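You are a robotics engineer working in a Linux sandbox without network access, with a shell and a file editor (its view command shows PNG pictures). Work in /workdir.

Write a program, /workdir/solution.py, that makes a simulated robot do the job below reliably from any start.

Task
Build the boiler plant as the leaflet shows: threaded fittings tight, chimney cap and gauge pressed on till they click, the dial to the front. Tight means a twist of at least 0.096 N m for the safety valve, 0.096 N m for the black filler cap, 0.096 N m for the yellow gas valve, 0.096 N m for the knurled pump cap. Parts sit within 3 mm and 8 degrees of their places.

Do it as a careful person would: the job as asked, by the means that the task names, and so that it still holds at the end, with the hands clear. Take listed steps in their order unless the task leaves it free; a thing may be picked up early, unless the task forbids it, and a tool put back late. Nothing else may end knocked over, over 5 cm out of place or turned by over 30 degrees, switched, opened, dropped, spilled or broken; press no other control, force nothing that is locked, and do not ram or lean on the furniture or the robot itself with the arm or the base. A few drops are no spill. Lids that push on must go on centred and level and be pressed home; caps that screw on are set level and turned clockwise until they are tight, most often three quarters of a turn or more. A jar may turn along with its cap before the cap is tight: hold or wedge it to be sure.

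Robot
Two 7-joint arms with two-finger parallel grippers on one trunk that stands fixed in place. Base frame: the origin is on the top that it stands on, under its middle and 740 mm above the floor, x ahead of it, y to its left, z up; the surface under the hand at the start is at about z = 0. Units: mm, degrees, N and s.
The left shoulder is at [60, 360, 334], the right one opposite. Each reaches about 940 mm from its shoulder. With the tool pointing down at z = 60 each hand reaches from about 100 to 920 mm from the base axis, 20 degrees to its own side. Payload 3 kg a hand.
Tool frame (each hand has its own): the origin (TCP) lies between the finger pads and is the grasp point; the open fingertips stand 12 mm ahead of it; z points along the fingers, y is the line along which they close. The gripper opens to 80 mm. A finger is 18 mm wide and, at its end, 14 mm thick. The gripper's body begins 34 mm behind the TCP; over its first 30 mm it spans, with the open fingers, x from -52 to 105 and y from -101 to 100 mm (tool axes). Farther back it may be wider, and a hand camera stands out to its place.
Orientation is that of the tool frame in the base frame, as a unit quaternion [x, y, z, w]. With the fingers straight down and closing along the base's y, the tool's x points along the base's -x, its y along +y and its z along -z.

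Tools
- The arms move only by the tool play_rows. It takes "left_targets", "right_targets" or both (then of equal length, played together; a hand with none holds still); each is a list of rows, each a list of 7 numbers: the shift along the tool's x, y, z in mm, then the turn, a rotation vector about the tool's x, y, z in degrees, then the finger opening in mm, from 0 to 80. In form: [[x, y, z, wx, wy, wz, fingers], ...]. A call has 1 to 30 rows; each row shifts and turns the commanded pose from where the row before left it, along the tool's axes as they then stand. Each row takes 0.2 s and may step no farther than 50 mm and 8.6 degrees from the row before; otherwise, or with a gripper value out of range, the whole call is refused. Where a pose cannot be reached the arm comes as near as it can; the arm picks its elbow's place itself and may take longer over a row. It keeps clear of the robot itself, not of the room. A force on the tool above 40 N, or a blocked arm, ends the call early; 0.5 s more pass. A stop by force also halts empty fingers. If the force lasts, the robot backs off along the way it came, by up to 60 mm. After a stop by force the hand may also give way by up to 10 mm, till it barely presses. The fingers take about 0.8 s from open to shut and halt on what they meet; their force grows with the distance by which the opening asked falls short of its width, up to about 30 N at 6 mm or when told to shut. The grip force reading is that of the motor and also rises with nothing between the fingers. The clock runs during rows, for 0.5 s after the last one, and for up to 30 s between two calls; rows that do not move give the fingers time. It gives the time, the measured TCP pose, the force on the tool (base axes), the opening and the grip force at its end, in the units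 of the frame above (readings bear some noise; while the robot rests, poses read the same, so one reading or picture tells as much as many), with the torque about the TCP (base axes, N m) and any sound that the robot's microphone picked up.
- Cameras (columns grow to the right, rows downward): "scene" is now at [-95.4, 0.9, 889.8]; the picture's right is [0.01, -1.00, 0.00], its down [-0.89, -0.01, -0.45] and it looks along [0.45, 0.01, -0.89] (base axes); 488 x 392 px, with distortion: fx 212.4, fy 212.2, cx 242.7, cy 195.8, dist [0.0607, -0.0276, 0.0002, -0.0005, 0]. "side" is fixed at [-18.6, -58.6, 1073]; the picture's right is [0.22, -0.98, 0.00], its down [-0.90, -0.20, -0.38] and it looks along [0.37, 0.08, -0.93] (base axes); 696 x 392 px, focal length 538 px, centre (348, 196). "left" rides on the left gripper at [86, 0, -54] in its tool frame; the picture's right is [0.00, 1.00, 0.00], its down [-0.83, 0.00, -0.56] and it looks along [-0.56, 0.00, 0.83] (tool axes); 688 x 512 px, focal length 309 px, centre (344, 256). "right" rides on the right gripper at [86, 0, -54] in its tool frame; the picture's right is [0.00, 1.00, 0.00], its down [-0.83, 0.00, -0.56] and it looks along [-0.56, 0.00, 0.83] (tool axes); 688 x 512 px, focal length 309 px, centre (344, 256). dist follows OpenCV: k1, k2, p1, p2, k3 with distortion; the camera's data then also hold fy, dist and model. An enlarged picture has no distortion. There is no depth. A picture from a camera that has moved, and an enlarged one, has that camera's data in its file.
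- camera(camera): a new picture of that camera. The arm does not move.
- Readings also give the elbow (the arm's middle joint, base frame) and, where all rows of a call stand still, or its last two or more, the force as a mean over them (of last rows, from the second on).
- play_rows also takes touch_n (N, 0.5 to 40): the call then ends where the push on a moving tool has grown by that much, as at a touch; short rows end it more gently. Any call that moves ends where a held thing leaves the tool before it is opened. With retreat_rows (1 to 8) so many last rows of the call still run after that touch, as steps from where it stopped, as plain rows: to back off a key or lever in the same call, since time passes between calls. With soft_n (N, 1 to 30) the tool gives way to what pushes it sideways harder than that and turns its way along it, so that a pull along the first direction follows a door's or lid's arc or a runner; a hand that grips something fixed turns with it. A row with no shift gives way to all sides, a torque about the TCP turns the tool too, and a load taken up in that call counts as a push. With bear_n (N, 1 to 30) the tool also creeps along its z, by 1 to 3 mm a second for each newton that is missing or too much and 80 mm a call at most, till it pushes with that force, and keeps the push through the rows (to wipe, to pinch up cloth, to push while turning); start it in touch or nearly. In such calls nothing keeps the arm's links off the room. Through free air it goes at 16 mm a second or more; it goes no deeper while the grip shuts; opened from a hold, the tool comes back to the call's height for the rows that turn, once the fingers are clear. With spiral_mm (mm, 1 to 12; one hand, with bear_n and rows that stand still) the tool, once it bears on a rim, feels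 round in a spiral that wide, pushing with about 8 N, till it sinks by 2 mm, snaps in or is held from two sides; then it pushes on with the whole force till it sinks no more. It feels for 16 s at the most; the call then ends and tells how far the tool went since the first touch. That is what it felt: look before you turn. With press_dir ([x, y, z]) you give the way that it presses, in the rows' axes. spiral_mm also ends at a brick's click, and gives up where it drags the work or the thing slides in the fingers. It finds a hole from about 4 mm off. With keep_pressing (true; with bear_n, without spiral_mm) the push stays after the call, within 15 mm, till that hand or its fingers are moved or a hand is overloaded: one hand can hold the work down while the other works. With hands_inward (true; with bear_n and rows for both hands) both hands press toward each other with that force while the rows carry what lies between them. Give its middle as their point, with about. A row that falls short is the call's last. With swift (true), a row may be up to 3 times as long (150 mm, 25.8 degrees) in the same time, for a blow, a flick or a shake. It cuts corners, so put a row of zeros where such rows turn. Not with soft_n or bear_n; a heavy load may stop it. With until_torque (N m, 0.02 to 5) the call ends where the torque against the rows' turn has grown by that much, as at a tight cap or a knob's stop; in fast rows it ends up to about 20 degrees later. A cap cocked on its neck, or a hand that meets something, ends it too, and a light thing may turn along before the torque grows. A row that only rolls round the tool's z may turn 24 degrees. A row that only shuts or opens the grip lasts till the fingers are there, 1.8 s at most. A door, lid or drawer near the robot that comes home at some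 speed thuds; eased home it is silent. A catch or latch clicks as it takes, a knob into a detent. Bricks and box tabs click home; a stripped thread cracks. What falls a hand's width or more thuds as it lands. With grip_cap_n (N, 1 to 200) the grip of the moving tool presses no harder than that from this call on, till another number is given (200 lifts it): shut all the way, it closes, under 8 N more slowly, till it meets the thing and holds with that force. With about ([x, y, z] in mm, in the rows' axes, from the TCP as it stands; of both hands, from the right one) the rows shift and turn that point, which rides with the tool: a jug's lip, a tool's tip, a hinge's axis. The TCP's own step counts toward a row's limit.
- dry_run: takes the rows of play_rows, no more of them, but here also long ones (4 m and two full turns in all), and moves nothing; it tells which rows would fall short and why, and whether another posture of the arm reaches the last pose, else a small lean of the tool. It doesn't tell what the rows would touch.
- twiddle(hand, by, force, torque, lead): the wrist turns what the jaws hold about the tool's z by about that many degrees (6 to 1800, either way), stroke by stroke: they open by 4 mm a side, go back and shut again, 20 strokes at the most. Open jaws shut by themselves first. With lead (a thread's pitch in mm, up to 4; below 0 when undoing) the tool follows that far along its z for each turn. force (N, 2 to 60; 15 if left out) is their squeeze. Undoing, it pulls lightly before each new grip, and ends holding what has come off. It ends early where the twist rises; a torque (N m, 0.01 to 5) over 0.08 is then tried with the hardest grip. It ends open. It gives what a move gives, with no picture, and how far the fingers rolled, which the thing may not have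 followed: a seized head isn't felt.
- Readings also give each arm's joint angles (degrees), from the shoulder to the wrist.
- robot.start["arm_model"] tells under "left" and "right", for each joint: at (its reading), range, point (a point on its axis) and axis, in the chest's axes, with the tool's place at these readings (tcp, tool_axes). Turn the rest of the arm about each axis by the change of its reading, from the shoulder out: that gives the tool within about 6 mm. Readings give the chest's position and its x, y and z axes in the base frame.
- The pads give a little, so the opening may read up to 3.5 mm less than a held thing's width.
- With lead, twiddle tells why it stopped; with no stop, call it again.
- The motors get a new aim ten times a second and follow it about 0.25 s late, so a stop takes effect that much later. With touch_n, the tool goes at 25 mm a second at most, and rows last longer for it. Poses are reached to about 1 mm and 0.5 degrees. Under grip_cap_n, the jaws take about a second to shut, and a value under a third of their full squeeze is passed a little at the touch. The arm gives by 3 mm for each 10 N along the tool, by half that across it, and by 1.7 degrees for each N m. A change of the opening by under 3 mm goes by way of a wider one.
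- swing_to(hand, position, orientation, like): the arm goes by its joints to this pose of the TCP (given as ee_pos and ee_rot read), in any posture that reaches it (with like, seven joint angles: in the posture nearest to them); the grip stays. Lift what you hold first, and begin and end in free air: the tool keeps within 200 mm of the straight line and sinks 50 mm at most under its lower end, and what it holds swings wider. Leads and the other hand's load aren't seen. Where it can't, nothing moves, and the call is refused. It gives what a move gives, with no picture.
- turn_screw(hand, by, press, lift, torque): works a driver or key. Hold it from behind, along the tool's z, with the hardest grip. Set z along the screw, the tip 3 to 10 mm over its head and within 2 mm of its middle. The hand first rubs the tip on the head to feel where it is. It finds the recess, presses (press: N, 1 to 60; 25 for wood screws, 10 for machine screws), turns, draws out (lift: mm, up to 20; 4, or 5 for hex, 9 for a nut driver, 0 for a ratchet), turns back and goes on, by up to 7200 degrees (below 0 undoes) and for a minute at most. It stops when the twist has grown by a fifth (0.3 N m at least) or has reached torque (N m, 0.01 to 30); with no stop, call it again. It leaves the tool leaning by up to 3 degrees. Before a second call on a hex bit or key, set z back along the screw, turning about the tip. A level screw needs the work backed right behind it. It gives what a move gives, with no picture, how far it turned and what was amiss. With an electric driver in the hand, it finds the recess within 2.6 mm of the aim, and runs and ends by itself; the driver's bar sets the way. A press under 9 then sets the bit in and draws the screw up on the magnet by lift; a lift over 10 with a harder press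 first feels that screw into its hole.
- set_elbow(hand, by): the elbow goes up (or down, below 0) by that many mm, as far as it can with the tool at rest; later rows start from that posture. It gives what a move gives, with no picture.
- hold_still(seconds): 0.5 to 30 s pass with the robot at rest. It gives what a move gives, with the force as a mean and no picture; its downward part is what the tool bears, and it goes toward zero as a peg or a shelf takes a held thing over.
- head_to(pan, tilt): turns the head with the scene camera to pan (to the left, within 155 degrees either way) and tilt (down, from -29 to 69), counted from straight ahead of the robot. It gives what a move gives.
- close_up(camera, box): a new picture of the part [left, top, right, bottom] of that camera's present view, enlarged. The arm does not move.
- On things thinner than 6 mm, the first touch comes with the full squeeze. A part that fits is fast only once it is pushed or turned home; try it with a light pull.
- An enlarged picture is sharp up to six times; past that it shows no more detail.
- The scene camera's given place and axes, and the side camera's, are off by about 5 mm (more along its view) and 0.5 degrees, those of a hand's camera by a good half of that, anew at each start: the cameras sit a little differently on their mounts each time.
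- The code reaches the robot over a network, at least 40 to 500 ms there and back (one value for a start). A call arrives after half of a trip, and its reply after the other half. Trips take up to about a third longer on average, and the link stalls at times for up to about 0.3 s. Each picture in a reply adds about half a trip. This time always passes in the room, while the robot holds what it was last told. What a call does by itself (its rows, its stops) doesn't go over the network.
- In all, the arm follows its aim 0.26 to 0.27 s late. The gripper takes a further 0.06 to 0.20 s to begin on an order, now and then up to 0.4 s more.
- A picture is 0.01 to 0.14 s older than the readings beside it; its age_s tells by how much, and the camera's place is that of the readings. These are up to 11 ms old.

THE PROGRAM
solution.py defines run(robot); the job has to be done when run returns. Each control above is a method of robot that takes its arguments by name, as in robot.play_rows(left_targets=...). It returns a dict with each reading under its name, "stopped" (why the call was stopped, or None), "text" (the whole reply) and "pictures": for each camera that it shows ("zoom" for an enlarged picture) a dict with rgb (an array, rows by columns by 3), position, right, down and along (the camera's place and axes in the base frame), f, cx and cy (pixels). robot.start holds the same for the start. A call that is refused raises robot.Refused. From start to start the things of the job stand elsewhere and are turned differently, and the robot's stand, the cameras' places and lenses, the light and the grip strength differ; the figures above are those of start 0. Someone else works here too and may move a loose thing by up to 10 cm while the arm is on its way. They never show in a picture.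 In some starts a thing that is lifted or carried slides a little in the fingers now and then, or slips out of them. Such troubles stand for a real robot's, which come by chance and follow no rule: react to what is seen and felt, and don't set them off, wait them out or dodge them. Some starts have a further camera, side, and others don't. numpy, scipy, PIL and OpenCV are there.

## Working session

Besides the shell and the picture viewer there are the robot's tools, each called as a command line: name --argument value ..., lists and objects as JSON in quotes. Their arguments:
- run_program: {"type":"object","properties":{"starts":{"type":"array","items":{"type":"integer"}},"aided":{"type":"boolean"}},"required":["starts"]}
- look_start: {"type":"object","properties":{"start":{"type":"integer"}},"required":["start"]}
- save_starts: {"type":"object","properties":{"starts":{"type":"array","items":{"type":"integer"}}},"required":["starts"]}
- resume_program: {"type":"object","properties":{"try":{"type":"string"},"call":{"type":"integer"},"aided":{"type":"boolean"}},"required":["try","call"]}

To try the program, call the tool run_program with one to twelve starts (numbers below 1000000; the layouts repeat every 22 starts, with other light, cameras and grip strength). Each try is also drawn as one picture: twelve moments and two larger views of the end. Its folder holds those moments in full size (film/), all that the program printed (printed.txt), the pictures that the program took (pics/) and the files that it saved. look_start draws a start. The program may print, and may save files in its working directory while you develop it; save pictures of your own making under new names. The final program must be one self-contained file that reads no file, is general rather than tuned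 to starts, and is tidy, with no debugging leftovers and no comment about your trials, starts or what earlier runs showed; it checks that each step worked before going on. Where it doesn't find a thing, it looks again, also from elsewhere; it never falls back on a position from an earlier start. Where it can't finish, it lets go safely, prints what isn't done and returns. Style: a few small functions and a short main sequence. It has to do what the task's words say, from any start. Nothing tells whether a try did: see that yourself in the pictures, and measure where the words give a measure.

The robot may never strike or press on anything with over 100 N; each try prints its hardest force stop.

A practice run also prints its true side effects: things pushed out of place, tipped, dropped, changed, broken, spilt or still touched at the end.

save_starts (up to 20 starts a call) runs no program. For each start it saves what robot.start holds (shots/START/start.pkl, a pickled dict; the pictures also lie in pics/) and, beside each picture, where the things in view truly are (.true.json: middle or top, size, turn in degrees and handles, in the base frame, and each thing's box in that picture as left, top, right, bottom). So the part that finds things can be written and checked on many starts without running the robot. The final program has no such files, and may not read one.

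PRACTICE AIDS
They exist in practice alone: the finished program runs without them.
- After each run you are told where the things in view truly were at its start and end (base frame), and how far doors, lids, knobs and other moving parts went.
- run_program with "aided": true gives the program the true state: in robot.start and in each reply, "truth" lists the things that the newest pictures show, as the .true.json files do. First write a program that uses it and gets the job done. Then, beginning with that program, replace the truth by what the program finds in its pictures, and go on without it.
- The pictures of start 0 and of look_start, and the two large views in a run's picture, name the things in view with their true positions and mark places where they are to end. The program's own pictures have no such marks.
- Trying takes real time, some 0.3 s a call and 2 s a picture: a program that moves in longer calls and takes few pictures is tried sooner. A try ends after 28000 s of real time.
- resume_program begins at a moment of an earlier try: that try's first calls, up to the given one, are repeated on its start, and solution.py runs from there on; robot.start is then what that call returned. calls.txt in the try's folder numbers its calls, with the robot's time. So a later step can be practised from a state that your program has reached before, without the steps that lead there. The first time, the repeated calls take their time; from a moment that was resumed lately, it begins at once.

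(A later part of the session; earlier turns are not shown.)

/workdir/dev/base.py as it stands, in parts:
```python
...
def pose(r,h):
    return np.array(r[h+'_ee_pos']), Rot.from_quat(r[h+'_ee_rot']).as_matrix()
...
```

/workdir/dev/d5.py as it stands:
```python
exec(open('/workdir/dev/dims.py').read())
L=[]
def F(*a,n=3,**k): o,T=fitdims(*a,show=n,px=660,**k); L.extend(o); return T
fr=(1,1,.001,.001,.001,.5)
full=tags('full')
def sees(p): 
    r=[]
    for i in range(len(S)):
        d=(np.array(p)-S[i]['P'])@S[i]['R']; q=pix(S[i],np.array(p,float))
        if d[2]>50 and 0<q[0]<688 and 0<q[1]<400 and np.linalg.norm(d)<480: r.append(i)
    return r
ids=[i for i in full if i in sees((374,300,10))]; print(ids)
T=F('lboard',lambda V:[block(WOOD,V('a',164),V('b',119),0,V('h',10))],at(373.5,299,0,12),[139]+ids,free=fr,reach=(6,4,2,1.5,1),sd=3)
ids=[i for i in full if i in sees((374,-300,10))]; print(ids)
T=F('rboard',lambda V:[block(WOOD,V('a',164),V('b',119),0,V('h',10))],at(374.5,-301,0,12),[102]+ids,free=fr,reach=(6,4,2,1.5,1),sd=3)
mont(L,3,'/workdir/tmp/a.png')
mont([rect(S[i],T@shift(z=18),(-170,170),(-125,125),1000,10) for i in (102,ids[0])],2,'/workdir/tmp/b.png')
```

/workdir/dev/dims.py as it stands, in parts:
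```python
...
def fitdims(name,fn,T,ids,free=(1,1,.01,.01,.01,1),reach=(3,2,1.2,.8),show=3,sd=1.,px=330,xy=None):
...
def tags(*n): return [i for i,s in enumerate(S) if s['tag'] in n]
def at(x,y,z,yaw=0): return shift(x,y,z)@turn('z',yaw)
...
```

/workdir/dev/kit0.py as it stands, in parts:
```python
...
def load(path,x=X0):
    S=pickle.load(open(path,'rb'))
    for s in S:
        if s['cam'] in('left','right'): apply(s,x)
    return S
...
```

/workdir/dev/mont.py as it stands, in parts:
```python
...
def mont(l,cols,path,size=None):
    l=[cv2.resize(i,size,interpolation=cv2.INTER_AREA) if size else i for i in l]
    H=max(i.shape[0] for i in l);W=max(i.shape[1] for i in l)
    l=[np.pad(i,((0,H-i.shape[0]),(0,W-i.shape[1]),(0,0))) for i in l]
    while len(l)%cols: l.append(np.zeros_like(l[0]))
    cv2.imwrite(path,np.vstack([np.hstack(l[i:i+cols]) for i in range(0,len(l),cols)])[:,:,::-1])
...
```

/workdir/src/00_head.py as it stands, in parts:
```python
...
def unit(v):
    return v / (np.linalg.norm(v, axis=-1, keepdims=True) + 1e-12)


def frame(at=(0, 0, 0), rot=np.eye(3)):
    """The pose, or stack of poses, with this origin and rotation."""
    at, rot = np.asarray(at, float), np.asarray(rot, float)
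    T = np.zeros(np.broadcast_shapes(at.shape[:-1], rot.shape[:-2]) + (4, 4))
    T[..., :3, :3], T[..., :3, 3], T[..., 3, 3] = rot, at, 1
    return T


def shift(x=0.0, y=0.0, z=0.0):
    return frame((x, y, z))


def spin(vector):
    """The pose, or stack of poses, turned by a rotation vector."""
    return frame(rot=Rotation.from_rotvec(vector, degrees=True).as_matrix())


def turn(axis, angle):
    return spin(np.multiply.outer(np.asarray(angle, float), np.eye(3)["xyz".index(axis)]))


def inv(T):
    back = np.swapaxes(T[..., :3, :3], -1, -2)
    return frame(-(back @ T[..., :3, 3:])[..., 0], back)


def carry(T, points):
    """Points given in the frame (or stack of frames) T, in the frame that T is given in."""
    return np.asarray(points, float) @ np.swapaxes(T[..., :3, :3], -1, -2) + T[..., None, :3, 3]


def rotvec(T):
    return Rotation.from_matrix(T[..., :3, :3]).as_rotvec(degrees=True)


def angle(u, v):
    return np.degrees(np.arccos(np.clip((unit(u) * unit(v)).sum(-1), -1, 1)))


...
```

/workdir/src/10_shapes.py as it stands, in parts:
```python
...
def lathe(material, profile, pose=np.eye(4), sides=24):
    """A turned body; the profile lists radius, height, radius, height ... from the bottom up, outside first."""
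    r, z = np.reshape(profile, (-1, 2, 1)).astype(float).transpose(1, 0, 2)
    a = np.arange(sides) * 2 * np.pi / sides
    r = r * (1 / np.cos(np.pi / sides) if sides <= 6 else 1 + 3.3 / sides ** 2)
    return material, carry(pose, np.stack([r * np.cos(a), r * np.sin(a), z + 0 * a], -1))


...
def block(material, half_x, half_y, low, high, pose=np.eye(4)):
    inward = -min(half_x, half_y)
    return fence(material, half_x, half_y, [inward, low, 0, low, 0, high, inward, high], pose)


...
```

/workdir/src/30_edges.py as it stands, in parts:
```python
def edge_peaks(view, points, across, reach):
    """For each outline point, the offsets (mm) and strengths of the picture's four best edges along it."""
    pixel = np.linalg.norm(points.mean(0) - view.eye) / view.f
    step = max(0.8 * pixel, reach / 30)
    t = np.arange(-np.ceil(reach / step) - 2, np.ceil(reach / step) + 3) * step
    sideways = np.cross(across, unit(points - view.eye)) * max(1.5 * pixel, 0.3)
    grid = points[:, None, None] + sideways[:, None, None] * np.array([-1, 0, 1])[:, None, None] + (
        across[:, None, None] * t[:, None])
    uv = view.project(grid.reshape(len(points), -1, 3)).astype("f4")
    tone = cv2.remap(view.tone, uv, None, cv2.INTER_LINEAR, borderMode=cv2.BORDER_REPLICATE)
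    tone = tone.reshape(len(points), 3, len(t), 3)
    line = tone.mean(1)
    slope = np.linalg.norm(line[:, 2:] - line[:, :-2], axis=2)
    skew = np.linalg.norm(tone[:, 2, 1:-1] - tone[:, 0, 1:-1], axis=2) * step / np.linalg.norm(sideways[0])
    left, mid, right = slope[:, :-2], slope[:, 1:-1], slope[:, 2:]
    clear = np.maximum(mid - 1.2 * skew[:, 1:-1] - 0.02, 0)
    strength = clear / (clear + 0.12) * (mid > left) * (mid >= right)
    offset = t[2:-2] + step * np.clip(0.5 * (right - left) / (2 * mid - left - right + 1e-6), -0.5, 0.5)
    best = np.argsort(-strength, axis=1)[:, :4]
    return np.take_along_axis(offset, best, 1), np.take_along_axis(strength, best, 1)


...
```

View /workdir/tmp/b.png

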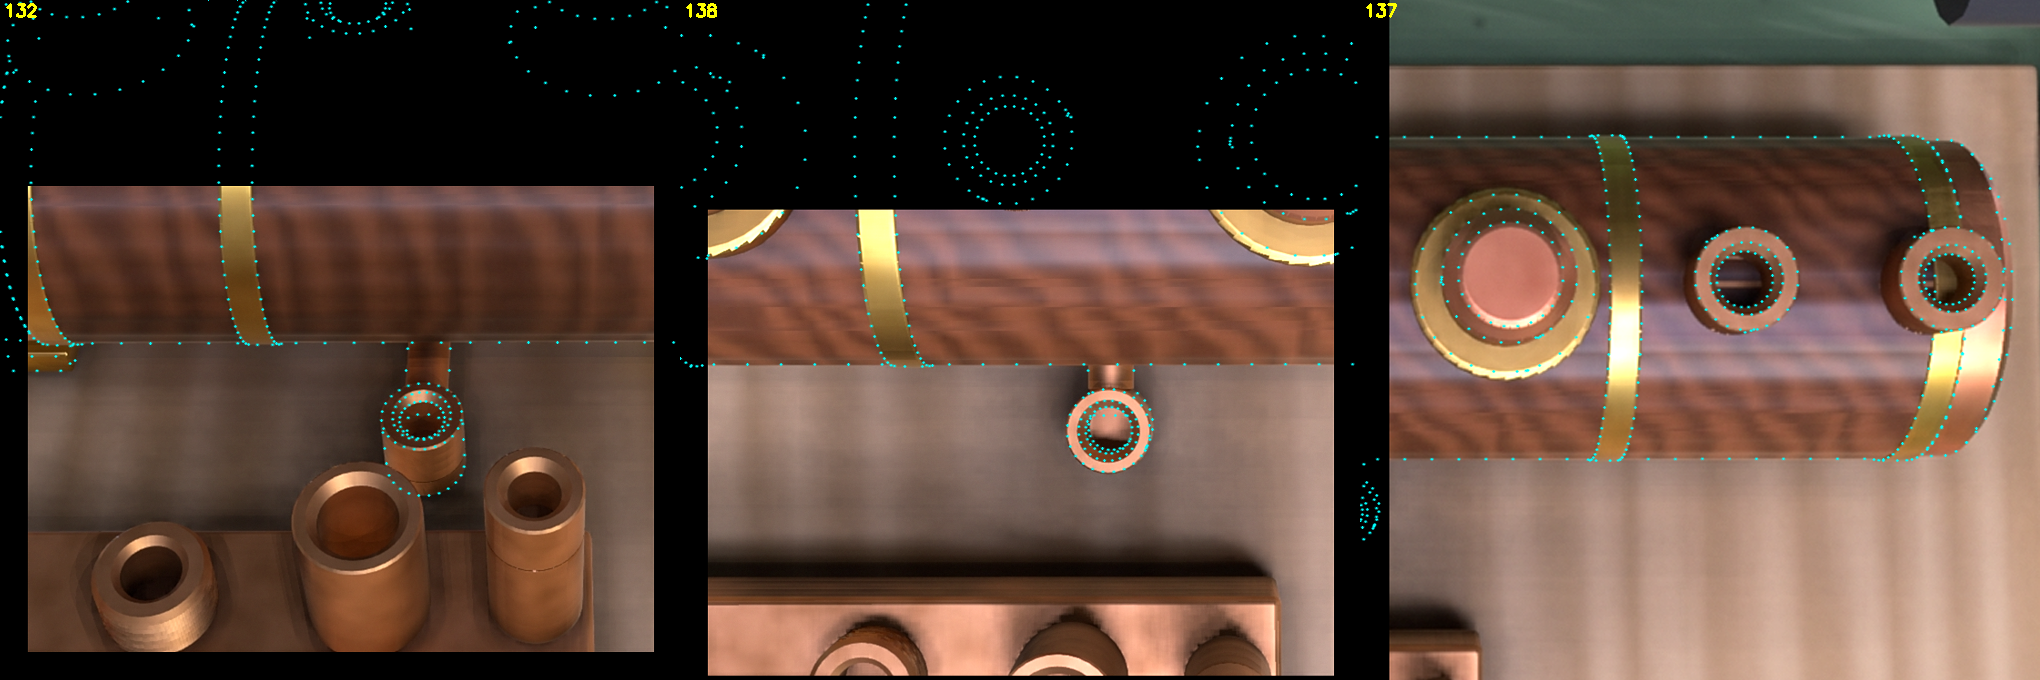

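```bash
cd /workdir; sed -i 's|t = np.arange(-np.ceil(reach / step) - 2, np.ceil(reach / step) + 3) \* step|count = max(np.ceil(reach / step), 2)\n    t = np.arange(-count - 2, count + 3) * step|' src/30_edges.py; python3 dev/d5.py
```

```text
[0, 11, 13, 17, 21, 26, 31, 38, 42, 46, 104, 124, 126, 128, 134, 139, 140, 142, 144, 148]
lboard support 0.31 [374.91 299.     0.  ] yaw 12.1 tilt 0.0 off 0.53 a=164.76 b=119.63 h=9.52
[0, 50, 56, 60, 67, 74, 77, 79, 88, 92, 98, 100, 102]
rboard support 0.48 [ 374.19 -300.76   -0.  ] yaw 12.0 tilt 0.0 off 0.53 a=164.47 b=119.46 h=10.01
```

View /workdir/tmp/b.png

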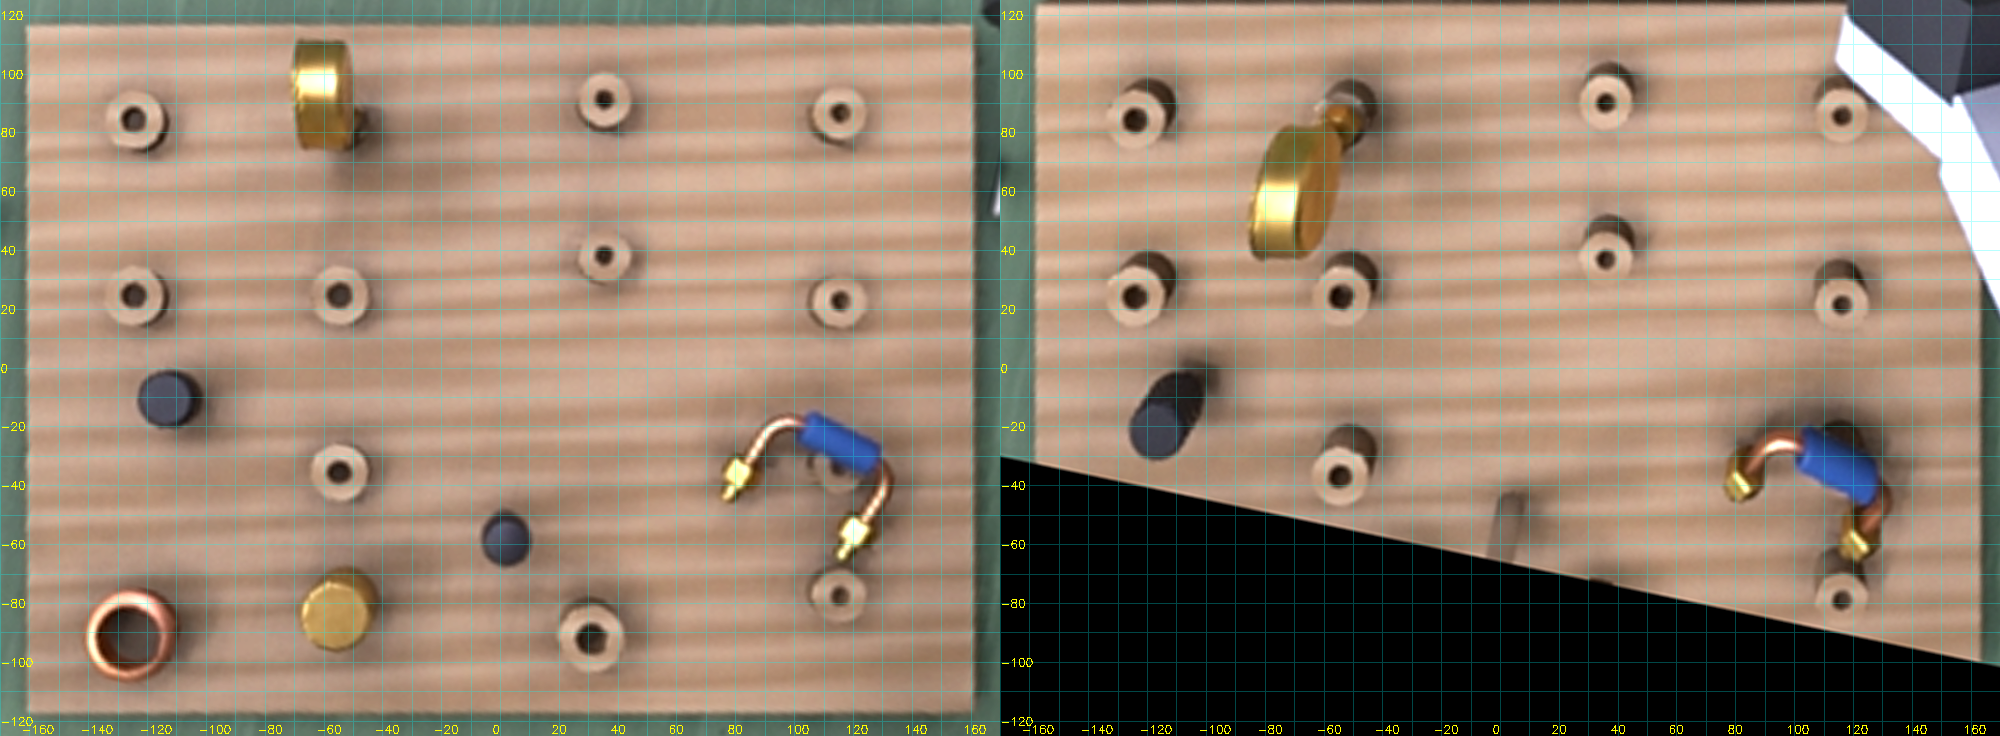

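```bash
cd /workdir; cat > dev/d5.py <<'E'
exec(open('/workdir/dev/dims.py').read())
L=[]
def F(*a,n=3,**k): o,T=fitdims(*a,show=n,px=660,**k); L.extend(o); return T
fr=(1,1,.001,.001,.001,.5)
RG=[(-125,84,4.3),(-125,24.5,4.3),(-55,84,4),(-55,24.5,4.3),(-55,-35.5,4),(35,91,3.3),(35,38,3.3),(115,86,3.3),(115,22,3.3),(115,-34,3.3),(115,-78,3.3),(30,-92,5.3)]
def rack(V):
    P=[block(WOOD,V('a',164.5),V('b',119.5),0,10)]
    for i,(x,y,r) in enumerate(RG):
        r=V('r%d'%i,r); P.append(lathe(WOOD,[r+V('w',5.7),10,r+V('w'),V('h',18),r,V('h'),r,10],shift(V('x%d'%i,x),V('y%d'%i,y))))
    return P
T=F('rboard',rack,at(374.2,-300.8,0,12),[102,56,60]+list(range(50,102)),free=fr,reach=(3,2,1.5,1,1),sd=1)
print(tags('full')[-30:])
lf=lambda V:[block(WHITE,V('a',210),V('b',148.5),-V('t',2),0,shift(0,V('b')))]
T=F('leaf',lf,at(540,0,1,-90)@turn('x',60),[103,152,104,1,3,0,139,102],free=(1,1,1,.5,.5,.5),reach=(8,6,4,2,1.5,1),sd=2)
mont(L,3,'/workdir/tmp/a.png')
E
python3 dev/d5.py
```

```text
rboard support 0.28 [ 374.11 -300.54    0.  ] yaw 12.0 tilt 0.0 off 0.59 a=164.52 b=119.48 r0=4.22 w=5.64 h=18.38 x0=-124.64 y0=85.10 r1=4.13 x1=-124.69 y1=25.14 r2=3.78 x2=-54.86 y2=85.19 r3=4.12 x3=-54.76 y3=25.10 r4=3.84 x4=-54.99 y4=-35.21 r5=3.09 x5=35.22 y5=91.68 r6=3.08 x6=35.20 y6=38.51 r7=3.09 x7=115.38 y7=87.05 r8=3.23 x8=115.36 y8=22.85 r9=3.26 x9=115.35 y9=-33.16 r10=3.24 x10=115.43 y10=-77.36 r11=4.97 x11=30.99 y11=-92.13
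[71, 74, 77, 79, 82, 85, 88, 92, 96, 98, 100, 102, 103, 104, 107, 109, 111, 116, 121, 124, 126, 128, 134, 139, 140, 142, 144, 148, 150, 152]
leaf support 0.60 [532.94  -0.38   5.52] yaw -89.9 tilt 60.0 off 0.40 a=210.87 b=150.14 t=0.20
```

View /workdir/tmp/a.png

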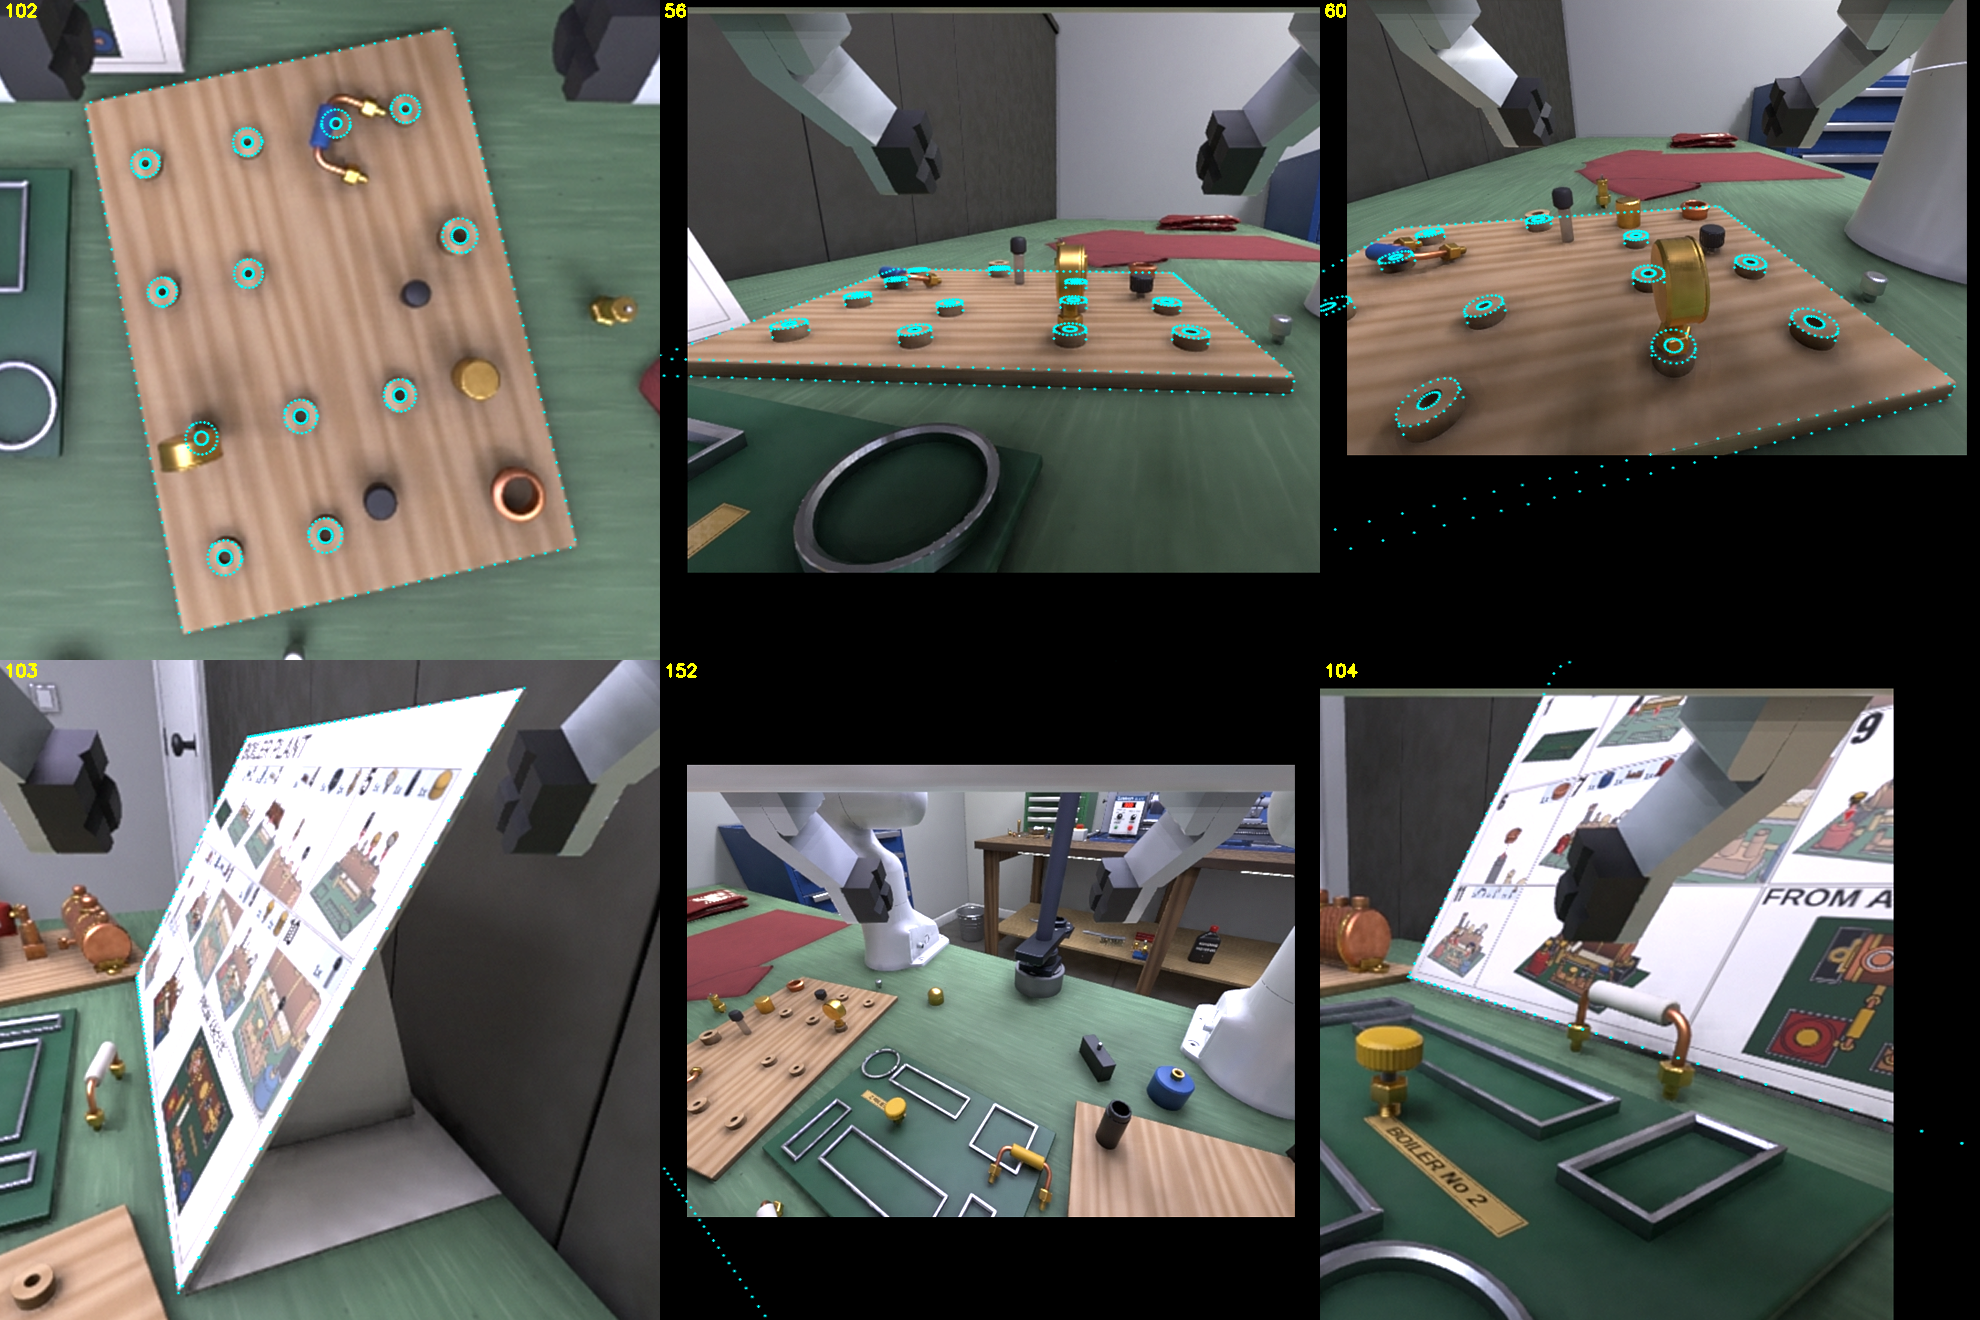

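```bash
cd /workdir
cat > src/10_shapes.py <<'E'
# ---------------------------------------------------------------- shapes

MATERIALS = "green wood brass copper lagging black steel red blue yellow white paper".split()
GREEN, WOOD, BRASS, COPPER, LAGGING, BLACK, STEEL, RED, BLUE, YELLOW, WHITE, PAPER = range(len(MATERIALS))
HERE = np.eye(4)


def lathe(material, profile, pose=HERE, sides=24):
    """A turned body; the profile lists radius, height, radius, height ... from the bottom up, outside first."""
    r, z = np.reshape(profile, (-1, 2, 1)).astype(float).transpose(1, 0, 2)
    a = (np.arange(sides) + 0.5) * 2 * np.pi / sides
    r = r * (1 / np.cos(np.pi / sides) if sides <= 6 else 1 + 3.3 / sides ** 2)
    return material, carry(pose, np.stack([r * np.cos(a), r * np.sin(a), z + 0 * a], -1))


def rod(material, radius, low, high, pose=HERE, sides=24, bevel=0.0):
    return lathe(material, [0, low, radius - bevel, low, radius, low + bevel, radius, high - bevel,
                            radius - bevel, high, 0, high] if bevel else
                 [0, low, radius, low, radius, high, 0, high], pose, sides)


def socket(material, radius, low, high, hole, pose=HERE):
    return lathe(material, [0, low, radius, low, radius, high, hole + 1.2, high, hole, high - 1.2,
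                            hole, high - 9, 0, high - 9], pose)


def fence(material, half_x, half_y, profile, pose=HERE):
    """A profile of outward offsets and heights, swept round a rectangle."""
    out, z = np.reshape(profile, (-1, 2, 1)).astype(float).transpose(1, 0, 2)
    sx, sy = np.array([[1, -1, -1, 1], [1, 1, -1, -1]])
    return material, carry(pose, np.stack([sx * (half_x + out), sy * (half_y + out), z + 0 * sx], -1))


def block(material, half_x, half_y, low, high, pose=HERE):
    inward = -min(half_x, half_y)
    return fence(material, half_x, half_y, [inward, low, 0, low, 0, high, inward, high], pose)


def sweep(material, radius, poses):
    """A round tube through poses whose z runs along it."""
    return material, np.concatenate([lathe(material, [radius, 0], T, 12)[1] for T in poses])


def hidden(points, eye, quads):
    """Which points lie behind one of the quads, seen from eye."""
    q, p = (quads - eye).astype("f4"), (points - eye).astype("f4")
    normal = unit(np.cross(q[:, 2] - q[:, 0], q[:, 3] - q[:, 1]))
    level = (normal * q[:, 0]).sum(1)
    q, normal, level = q[level < 0], normal[level < 0], level[level < 0]
    covered = (p - 0.8 * unit(p)) @ normal.T < level - 0.05
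    for k in range(4):
        covered &= p @ np.cross(q[:, k], q[:, k - 1] - q[:, k]).T >= 0
    return covered.any(1)


def spread(count):
    """Directions spread evenly over the sphere."""
    z = 1 - (2 * np.arange(count) + 1) / count
    a = np.arange(count) * np.pi * (3 - 5 ** 0.5)
    return np.column_stack([np.sqrt(1 - z * z) * np.cos(a), np.sqrt(1 - z * z) * np.sin(a), z])


SIGHTS = spread(80)


class Shape:
    """A rigid body made of quad grids: its faces, points along its edges and points on its skin."""

    def __init__(self, *pieces):
        quads, materials, edges = [], [], []
        for material, v in pieces:
            w = np.roll(v, -1, 1)
            q = np.stack([v[:-1], w[:-1], w[1:], v[1:]], 2)
            n = unit(np.cross(q[:, :, 2] - q[:, :, 0], q[:, :, 3] - q[:, :, 1]))
            quads.append(q.reshape(-1, 4, 3))
            materials.append(np.full(len(quads[-1]), material))
            for edge in ([v[1:-1], w[1:-1], n[:-1], n[1:]], [v[:-1], v[1:], np.roll(n, 1, 1), n]):
                edges.append(np.stack(edge, 2).reshape(-1, 4, 3))
        self.quads, self.materials, self.edges = map(np.concatenate, (quads, materials, edges))
        self.corners = np.unique(self.quads.reshape(-1, 3).round(2), axis=0)
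        self.middle = (self.corners.min(0) + self.corners.max(0)) / 2
        self.radius = np.linalg.norm(self.corners - self.middle, axis=1).max()

    def on_quads(self, index, u, v):
        a, b, c, d = self.quads[index].transpose(1, 0, 2)
        u, v = u[:, None], v[:, None]
        return (a + (b - a) * u) * (1 - v) + (d + (c - d) * u) * v

    def skin(self, spacing):
        """Points all over the faces, at most this far apart."""
        sides = np.linalg.norm(self.quads - np.roll(self.quads, -1, 1), axis=2)
        nu, nv = np.ceil(np.maximum(sides[:, :2], sides[:, 2:]).T / spacing + 1e-6).astype(int)
        index, k = repeated((nu + 1) * (nv + 1))
        points = self.on_quads(index, k % (nu + 1)[index] / nu[index], k // (nu + 1)[index] / nv[index])
        cell = np.round(points / (0.6 * spacing)) @ [1e8, 1e4, 1]
        return points[np.unique(cell, return_index=True)[1]].astype("f4")

    @cached_property
    def cloud(self):
        return self.skin(1.0 if self.radius < 100 else 1.9)

    @cached_property
    def dabs(self):
        """Coloured points on the skin, their materials, and the area that each shows toward each of SIGHTS."""
        normal = np.cross(self.quads[:, 2] - self.quads[:, 0], self.quads[:, 3] - self.quads[:, 1]) / 2
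        area = np.cumsum(np.linalg.norm(normal, axis=1) * (self.materials != GREEN))
        k = np.arange(260 if self.radius < 150 else 1500) + 0.5
        index = np.searchsorted(area, k / len(k) * area[-1])
        points = self.on_quads(index, k * 0.7549 % 1, k * 0.5698 % 1)
        shown = np.maximum(SIGHTS @ unit(normal[index]).T, 0) * area[-1] / len(k)
        for row, sight in zip(shown, SIGHTS):
            row[row > 0] *= ~hidden(points[row > 0], self.middle + 2000 * sight, self.quads)
        keep = shown.any(0)
        return points[keep].astype("f4"), self.materials[index[keep]], shown[:, keep].astype("f4")

    @cached_property
    def edge_points(self):
        """Points along the edges, the edges' directions, and the normals of the faces on either side."""
        a, b, n1, n2 = self.edges.transpose(1, 0, 2)
        length = np.linalg.norm(b - a, axis=1)
        count = np.ceil(length / (1 + self.radius / 30)).astype(int) * (length > 0.1) * (angle(n1, n2) > 1)
        index, k = repeated(count)
        return a[index] + (b - a)[index] * ((k + 0.5) / count[index])[:, None], (b - a)[index], n1[index], n2[index]

    def outline(self, eye):
        """Points on the creases and contours that face eye, the directions across them, and which are contours."""
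        points, along, n1, n2 = self.edge_points
        ray = unit(points - eye)
        front1, front2 = (n1 * ray).sum(1) < 0, (n2 * ray).sum(1) < 0
        crease, contour = angle(n1, n2) > 33, front1 != front2
        across = unit(np.cross(np.where(crease[:, None], along, np.cross(ray, n1 + n2)), ray))
        keep = contour | crease & front1
        return points[keep], across[keep], contour[keep]
E
cat >> src/00_head.py <<'E'
def blend(A, B, share):
    """The poses these shares of the way from A to B."""
    share = np.asarray(share, float)[..., None]
    turned = A[..., :3, :3] @ spin(share * rotvec(inv(A) @ B))[..., :3, :3]
    return frame(A[..., :3, 3] + share * (B - A)[..., :3, 3], turned)


def apart(A, B):
    """The distance and the angle between two poses."""
    return np.linalg.norm((A - B)[..., :3, 3], axis=-1), np.linalg.norm(rotvec(inv(A) @ B), axis=-1)


def repeated(counts):
    """Each index as often as its count says, and the number of each repeat."""
    index = np.repeat(np.arange(len(counts)), counts)
    return index, np.arange(len(index)) - (np.cumsum(counts) - counts)[index]


E
cat > src/20_kit.py <<'E'
# ---------------------------------------------------------------- the kit

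class Thing:
    """Something on the table. Its pose is None until it has been found."""

    def __init__(self, name, *pieces, turns=1):
        self.name, self.shape, self.pose = name, Shape(*pieces), None
        self.twins = turn("z", np.arange(turns) * 360 / turns)

    @property
    def middle(self):
        return carry(self.pose, [self.shape.middle])[0]


class Part(Thing):
    """A part of the plant.

    grips: where the pads can hold it, as (x, y, heading of the closing line, width, lowest z, highest z, half breadth).
    seat: the parts that it stands on, each with the point there that its origin comes to.
    heading: its turn on the bedplate. depth: how far it goes in or over. finish: "screw" or "click".
    """

    def __init__(self, name, *pieces, grips, seat, depth, heading=0, finish=None, holder=None, turns=24):
        super().__init__(name, *pieces, turns=turns)
        self.grips, self.seat, self.depth, self.heading, self.finish = grips, seat, depth, heading, finish
        self.holder, self.built = holder, False

    @property
    def place(self):
        at = np.mean([carry(host.pose, [point])[0] for host, point in self.seat], axis=0)
        return frame(at, PLATE.pose[:3, :3]) @ turn("z", self.heading)


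def round_grip(radius, low, high):
    return [(0, 0, 90, 2 * radius, low, high, 0)]


def stud(material, radius, high):
    return lathe(material, [0, 0, radius - 1, 0, radius, 1, radius, high, 0, high], sides=16)


def nut(across, low, high, pose=HERE):
    return rod(BRASS, across / 2, low, high, pose, 6, 0.8)


def saddle(name, x):
    return Part(name, block(BLACK, 9.85, 29.75, 0, 34), lathe(STEEL, [3, 34, 3, 44.3, 1.5, 46, 0, 46], sides=16),
                grips=[(0, 0, 0, 20, 4, 33, 12), (0, 0, 90, 60, 4, 33, 8)], seat=[(PLATE, (x, 45, 8))], depth=6, turns=2)


def pipe(name, colour, half, seat, heading, holder):
    pieces = [rod(colour, 5.95, 9.7 - half, half - 9.7, shift(z=36) @ turn("y", 90))]
    for side in (HERE, turn("z", 180)):
        leg = side @ shift(half)
        bend = [leg @ shift(-8.9, 0, 27.1) @ turn("y", -a) @ shift(8.9) for a in (0, 22.5, 45, 67.5, 90)]
        pieces += [lathe(BRASS, [0, 0, 1.75, 0, 2.85, 1, 2.85, 8], leg, 16), nut(11.4, 7.65, 16, leg),
                   sweep(COPPER, 2.46, [leg @ shift(z=15)] + bend + [bend[-1] @ shift(z=2)])]
    grips = [(0, 0, 90, 12, 35, 37, 9), (0, 0, 0, 2 * half + 11.4, 8.5, 15.5, 2.5), (half, 0, 0, 11.4, 8.5, 15.5, 2.5)]
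    return Part(name, *pieces, grips=grips, seat=seat, depth=8, heading=heading, holder=holder, turns=2)


def boiler_pieces():
    along = shift(z=28.4) @ turn("y", 90)
    pieces = [rod(LAGGING, 28.45, -81.7, 81.7, along, 36), socket(COPPER, 6.3, 0.8, 13.6, 3.5, shift(-19, -39.1)),
              rod(COPPER, 3.5, 15, 35, shift(-19, 0, 7.7) @ turn("x", 90), 12)]
    pieces += [lathe(BRASS, [28.4, x - 2.5, 28.75, x - 2.5, 28.75, x + 2.5, 28.4, x + 2.5], along, 36)
               for x in (-79.1, -46, 28, 79.1)]
    for end in (HERE, turn("z", 180)):
        pieces += [lathe(COPPER, [28, 81.7, 28, 88, 26, 90, 0, 90], end @ along, 36),
                   block(BRASS, 8, 19.85, 0, 4, end @ shift(88.2)), block(BRASS, 4.2, 14, 4, 11.4, end @ shift(88.2)),
                   lathe(BRASS, [3.35, 0, 9.5, 0, 9.5, 4.2, 3.35, 4.2, 3.35, 0], end @ shift(102))]
    for x, r in ((-68, 9), (9, 10)):
        pieces += [lathe(BRASS, [14, 52, 14, 58.9, r, 58.9], shift(x)),
                   lathe(COPPER, [r, 58.9, r, 70.1, r - 2.3, 72.4, 0, 72.4], shift(x))]
    return pieces + [socket(COPPER, 7.8, 55, 65.7, hole, shift(x)) for x, hole in ((-28, 4.3), (45, 4.3), (76, 3.85))]


RIM = [3.67, 8, 3.67, 13.7, 1.4, 13.7, 0, 12.3, 0, 8]
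POCKETS = [(-102, 45, 10.45, 30.45), (102, 45, 10.45, 30.45), (0, 45, 66.45, 17.45), (-90, -54.1, 25.45, 25.45),
           (25, -58, 52.45, 12.45)]
RINGS = [(-125, 85, 4.2), (-125, 25, 4.2), (-55, 85, 3.8), (-55, 25, 4.2), (-55, -35, 3.9), (31, -92, 5.2),
         (35, 91.5, 3.2), (35, 38.5, 3.2), (115, 87, 3.2), (115, 23, 3.2), (115, -33, 3.2), (115, -77, 3.2)]

PLATE = Thing("bedplate", block(GREEN, 139.4, 89.3, 0, 7.6), block(BRASS, 28.5, 5.2, 7.9, 8.1, shift(67.2, -14)),
              *[fence(STEEL, a, b, RIM, shift(x, y)) for x, y, a, b in POCKETS],
              lathe(STEEL, np.add(RIM, [22.4, 0] * 5), shift(113.2, -58), 48))
BOARD = Thing("plain board", block(WOOD, 164.6, 119.55, 0, 10))
RACK = Thing("board with holders", block(WOOD, 164.6, 119.55, 0, 10),
             *[lathe(WOOD, [r + 5.7, 10, r + 5.7, 18.2, r, 18.2, r, 10], shift(x, y), 16) for x, y, r in RINGS])
LEAFLET = Thing("leaflet", block(PAPER, 211, 150, -4, 0, shift(0, -75, 5.5) @ turn("x", 60) @ shift(y=150)),
                block(GREEN, 211, 78, 0, 4))

LEFT_SADDLE, RIGHT_SADDLE = saddle("left saddle", -102), saddle("right saddle", 102)
BURNER = Part("burner", block(BRASS, 65.5, 16.8, 0, 19.7), block(WHITE, 61.1, 13.2, 19.7, 19.9),
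              socket(BRASS, 6.3, 7, 47.6, 3.5, shift(-56, -46.1)),
              rod(BRASS, 3.9, 16, 41, shift(-56, 0, 11.8) @ turn("x", 90), 12),
              grips=[(-4, 0, 90, 34, 2, 19, 9)], seat=[(PLATE, (0, 45, 8))], depth=6, turns=1)
BOILER = Part("boiler", *boiler_pieces(), grips=[(0, 0, 90, 57, 28.5, 29.5, 9)],
              seat=[(LEFT_SADDLE, (0, 0, 34)), (RIGHT_SADDLE, (0, 0, 34))], depth=12, turns=1)
FILLER = Part("filler cap", stud(STEEL, 3.9, 6.9),
              lathe(BLACK, [0, 6.9, 8.6, 6.9, 9.65, 7.9, 9.65, 18.8, 8.35, 20.2, 0, 20.2]),
              grips=round_grip(9.65, 8, 18.8), seat=[(BOILER, (45, 0, 58.8))], depth=7, finish="screw",
              holder=shift(-125, 25, 11.3))
SAFETY = Part("safety valve", stud(BRASS, 4, 6.7), nut(16, 6.7, 17.2), rod(STEEL, 1.25, 37, 43, sides=12),
              lathe(BRASS, [6, 17.2, 6, 33.2, 6.9, 33.2, 6.9, 37.1, 0, 37.1]),
              grips=round_grip(6.9, 27, 37), seat=[(BOILER, (-28, 0, 59))], depth=7, finish="screw",
              holder=shift(-125, 85, 11.5))
DIAL = shift(z=41.2) @ turn("x", 90)
GAUGE = Part("gauge", stud(BRASS, 3.5, 8), nut(14.4, 8, 16.3), lathe(BRASS, [4, 16.3, 4, 25.5], sides=16),
             lathe(BRASS, [0, -7, 15, -7, 16.4, -5.6, 16.4, 4, 16.9, 4, 16.9, 6.4, 15, 6.4], DIAL, 32),
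             lathe(WHITE, [15, 6.4, 0, 6.4], DIAL, 32),
             grips=[(0, 0, 90, 13.4, 32, 52, 8), (0, 0, 0, 33.4, 39, 43.5, 6)], seat=[(BOILER, (76, 0, 57.7))],
             depth=8, finish="click", holder=shift(-55, 85, 10.2), turns=1)
CHIMNEY = Part("chimney", lathe(BLACK, [9.3, 0, 11.9, 0, 11.9, 52.1, 10.5, 52.1, 10.5, 59, 9.5, 60, 8.5, 60, 9.3, 0]),
               grips=round_grip(11.9, 26, 52), seat=[(BOILER, (-68, 0, 58.9))], depth=13.5)
DOME = Part("dome", lathe(BRASS, [0, 14, 10.4, 14, 10.4, 0, 15, 0] + [
    v for a in np.radians(range(0, 91, 15)) for v in (15 * np.cos(a), 18.3 + 11.8 * np.sin(a))]),
    grips=round_grip(15, 1, 19), seat=[(BOILER, (9, 0, 58.9))], depth=13.5)
CHIMNEY_CAP = Part("chimney cap", lathe(COPPER, [11, 0, 13.4, 0, 13.4, 9.25, 15.3, 12.2, 15.3, 13.2, 12, 14.15,
                                                 11, 14.15, 11, 0]),
                   grips=round_grip(15.3, 9, 14), seat=[(CHIMNEY, (0, 0, 52.1))], depth=8, finish="click")
WATER = Part("water tank", lathe(BLUE, [0, 0, 22, 0, 22, 35, 20, 37.6, 6, 40], sides=36),
             socket(BRASS, 6.3, 39, 47.6, 3.5), grips=round_grip(22, 12, 35), seat=[(PLATE, (113.2, -58, 8))], depth=6)
PUMP = Part("pump", block(COPPER, 51.8, 11.8, 0, 19), socket(COPPER, 7.2, 19, 28.7, 4, shift(-8)),
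            socket(COPPER, 8.4, 19, 41.5, 5.35, shift(21)),
            *[socket(COPPER, 6.3, 19, 47.6, 3.45, shift(x)) for x in (-44, 44)],
            grips=[(0, 0, 90, 24, 2, 18.5, 9), (31.45, 0, 0, 37.7, 30, 41, 0), (-44, 0, 0, 12.6, 30, 47, 0)],
            seat=[(PLATE, (25, -58, 8))], depth=6, turns=1)
GAS = Part("gas tank", block(RED, 24.8, 24.8, 0, 6), lathe(RED, [23, 6, 23, 43.3, 20, 48.5, 7, 53], sides=36),
           socket(BRASS, 7.85, 51, 60.5, 4.3), socket(BRASS, 6.3, 29.7, 47.6, 3.5, shift(34)),
           rod(BRASS, 3.1, 22, 29, shift(z=33.2) @ turn("y", 90), 12),
           grips=[(0, 0, a, 46, 18, 43, 0) for a in range(45, 136, 15)], seat=[(PLATE, (-90, -54.1, 8))],
           depth=6, turns=1)
WING = Part("wing valve", stud(STEEL, 3.55, 7.4), rod(STEEL, 6.1, 7.4, 19, bevel=1.05), grips=round_grip(6.1, 8.5, 18),
            seat=[(PUMP, (-8, 0, 21.3))], depth=7.5, holder=shift(-55, -35, 10.8))
PUMP_CAP = Part("pump cap", lathe(BRASS, [0, 22, 7.6, 22, 7.6, 0, 11.4, 0, 11.4, 12.3, 11.7, 12.3, 11.7, 23.5,
                                          10.5, 25.2, 0, 25.2]),
                grips=round_grip(11.7, 8, 23.5), seat=[(PUMP, (-8, 0, 19))], depth=21.5, finish="screw")
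GAS_VALVE = Part("gas valve", stud(BRASS, 4, 6.6), nut(13, 6.6, 14.1), lathe(STEEL, [3.4, 14.1, 3.4, 21.1], sides=16),
                 lathe(YELLOW, [0, 21.1, 10.6, 21.1, 11.7, 22.1, 11.7, 29.4, 10.35, 30.7, 0, 30.7]),
                 grips=round_grip(11.7, 22, 29.4), seat=[(GAS, (0, 0, 53.9))], depth=7, finish="screw",
                 holder=shift(-55, 25, 11.6))
RAM = Part("pump ram", stud(STEEL, 5, 30.2), lathe(BLACK, [5, 30.2, 8, 33.2, 8, 43.3, 6.5, 46.3, 0, 46.3]),
           grips=round_grip(8, 33.2, 43.3), seat=[(PUMP, (21, 0, 19))], depth=22.5, holder=shift(31, -92, 10))
GAS_PIPE = pipe("yellow pipe", YELLOW, 26.5, [(GAS, (34, 0, 40)), (BURNER, (-56, -46.1, 40))], 90,
                shift(35, 65, 10.6) @ turn("z", 90))
FEED_PIPE = pipe("white pipe", WHITE, 32, [(PUMP, (-44, 0, 40)), (BOILER, (-19, -39.1, 6))], 90,
                 shift(115, 55, 10.6) @ turn("z", 90))
WATER_PIPE = pipe("blue pipe", BLUE, 22, [(PUMP, (44, 0, 40)), (WATER, (0, 0, 40))], 0,
                  shift(115, -55, 10.6) @ turn("z", 90))

FURNITURE = [BOARD, RACK, LEAFLET, PLATE]
PARTS = [LEFT_SADDLE, RIGHT_SADDLE, BURNER, BOILER, FILLER, SAFETY, CHIMNEY, DOME, GAUGE, CHIMNEY_CAP, WATER, PUMP,
         GAS, WING, PUMP_CAP, GAS_VALVE, RAM, GAS_PIPE, FEED_PIPE, WATER_PIPE]
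E
python3 - <<'E'
import time,numpy as np
t=time.time()
for f in ('00_head','10_shapes','20_kit'): exec(open(f'/workdir/src/{f}.py').read())
print(time.time()-t)
for p in FURNITURE+PARTS:
    t=time.time(); a=len(p.shape.cloud); t1=time.time(); b=len(p.shape.dabs[0]); print(p.name,len(p.shape.quads),a,b,len(p.shape.edge_points[0]),'%.2f %.2f'%(t1-t,time.time()-t1))
E
```

```text
0.6602654457092285
plain board 12 89266 1500 304 0.04 0.03
board with holders 588 93940 1482 1456 0.04 0.09
leaflet 24 209554 1500 552 0.09 0.03
bedplate 296 64637 1457 1266 0.02 0.06
left saddle 60 10177 259 328 0.00 0.02
right saddle 60 10177 259 328 0.00 0.02
burner 204 27341 224 1000 0.02 0.03
boiler 1848 22904 214 4596 0.01 0.13
filler cap 184 2147 235 656 0.00 0.05
safety valve 226 3195 230 812 0.00 0.05
chimney 168 10756 260 1728 0.01 0.06
dome 240 5746 260 1344 0.00 0.04
gauge 334 6366 248 928 0.00 0.04
chimney cap 168 3764 260 960 0.00 0.03
water tank 288 11011 256 1512 0.00 0.03
pump 588 20952 240 1840 0.01 0.04
gas tank 444 24941 225 1892 0.01 0.04
wing valve 184 1331 235 600 0.00 0.03
pump cap 192 4686 260 1128 0.00 0.03
gas valve 230 3757 234 748 0.00 0.03
pump ram 160 2903 251 752 0.00 0.03
yellow pipe 372 5814 247 1372 0.00 0.04
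white pipe 372 6280 247 1384 0.00 0.03
blue pipe 372 5344 247 1292 0.00 0.08
```

```bash
cd /workdir; python3 - <<'E'
import pickle,numpy as np
np.set_printoptions(suppress=True,precision=2,linewidth=150)
exec(open('src/00_head.py').read())
for i in range(0,20,2):
    s=pickle.load(open(f'shots/{i}/start.pkl','rb'))
    for h in ('left','right'):
        p=s['pictures'][h]; T=frame(s[h+'_ee_pos'],Rotation.from_quat(s[h+'_ee_rot']).as_matrix()); C=inv(T)@frame(p['position'],np.c_[p['right'],p['down'],p['along']])
        print(i,h,p['f'],p['cx'],p['cy'],p['rgb'].shape,'dist' in p,C[:3,3],C[:3,2],C[:3,0],p['rgb'].mean((0,1)).round())
E
```

```text
0 left 309.2 344.0 256.0 (512, 688, 3) False [ 85.2  -0.4 -54.1] [-0.56 -0.    0.83] [0. 1. 0.] [93. 95. 98.]
0 right 309.2 344.0 256.0 (512, 688, 3) False [ 86.7  -0.4 -54.1] [-0.56 -0.    0.83] [0. 1. 0.] [88. 89. 89.]
2 left 309.2 344.0 256.0 (512, 688, 3) False [ 86.3   0.6 -54.1] [-0.56  0.    0.83] [ 0.  1. -0.] [113. 107.  99.]
2 right 309.2 344.0 256.0 (512, 688, 3) False [ 85.8  -0.6 -54.3] [-0.56  0.    0.83] [ 0.  1. -0.] [83. 87. 79.]
4 left 309.2 344.0 256.0 (512, 688, 3) False [ 85.6  -0.3 -54.3] [-0.56  0.    0.83] [ 0.  1. -0.] [98. 98. 99.]
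4 right 309.2 344.0 256.0 (512, 688, 3) False [ 86.7   -0.33 -54.  ] [-0.56 -0.    0.83] [-0.  1. -0.] [93. 89. 84.]
6 left 309.2 344.0 256.0 (512, 688, 3) False [ 85.    0.2 -54. ] [-0.56 -0.    0.83] [0. 1. 0.] [113. 114. 117.]
6 right 309.2 344.0 256.0 (512, 688, 3) False [ 86.3  -0.4 -54. ] [-0.56 -0.    0.83] [-0.  1.  0.] [106. 106. 102.]
8 left 309.2 344.0 256.0 (512, 688, 3) False [ 85.9   0.9 -54. ] [-0.56  0.    0.83] [0. 1. 0.] [86. 81. 76.]
8 right 309.2 344.0 256.0 (512, 688, 3) False [ 85.6  -0.6 -54. ] [-0.56  0.    0.83] [0. 1. 0.] [83. 82. 75.]
10 left 309.2 344.0 256.0 (512, 688, 3) False [ 86.7   0.7 -54. ] [-0.56 -0.    0.83] [0. 1. 0.] [115. 112. 105.]
10 right 309.2 344.0 256.0 (512, 688, 3) False [ 85.7   0.1 -54.2] [-0.56 -0.    0.83] [0. 1. 0.] [93. 90. 78.]
12 left 309.2 344.0 256.0 (512, 688, 3) False [ 85.6   0.7 -54.3] [-0.56 -0.    0.83] [0. 1. 0.] [89. 88. 84.]
12 right 309.2 344.0 256.0 (512, 688, 3) False [ 85.7  -0.7 -54.1] [-0.56 -0.    0.83] [0. 1. 0.] [78. 77. 67.]
14 left 309.2 344.0 256.0 (512, 688, 3) False [ 86.6  -0.8 -54.1] [-0.56  0.    0.83] [ 0.  1. -0.] [77. 79. 79.]
14 right 309.2 344.0 256.0 (512, 688, 3) False [ 86.8   0.8 -54.1] [-0.56  0.    0.83] [ 0.  1. -0.] [85. 86. 83.]
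16 left 309.2 344.0 256.0 (512, 688, 3) False [ 86.6   1.  -54.2] [-0.56  0.    0.83] [-0.  1. -0.] [94. 90. 85.]
16 right 309.2 344.0 256.0 (512, 688, 3) False [ 85.9   0.2 -54. ] [-0.56  0.    0.83] [-0.  1. -0.] [73. 75. 66.]
18 left 309.2 344.0 256.0 (512, 688, 3) False [ 87.2   0.7 -53.9] [-0.56  0.    0.83] [0. 1. 0.] [110. 107.  98.]
18 right 309.2 344.0 256.0 (512, 688, 3) False [ 85.5   0.  -53.8] [-0.56  0.    0.83] [0. 1. 0.] [92. 88. 75.]
```

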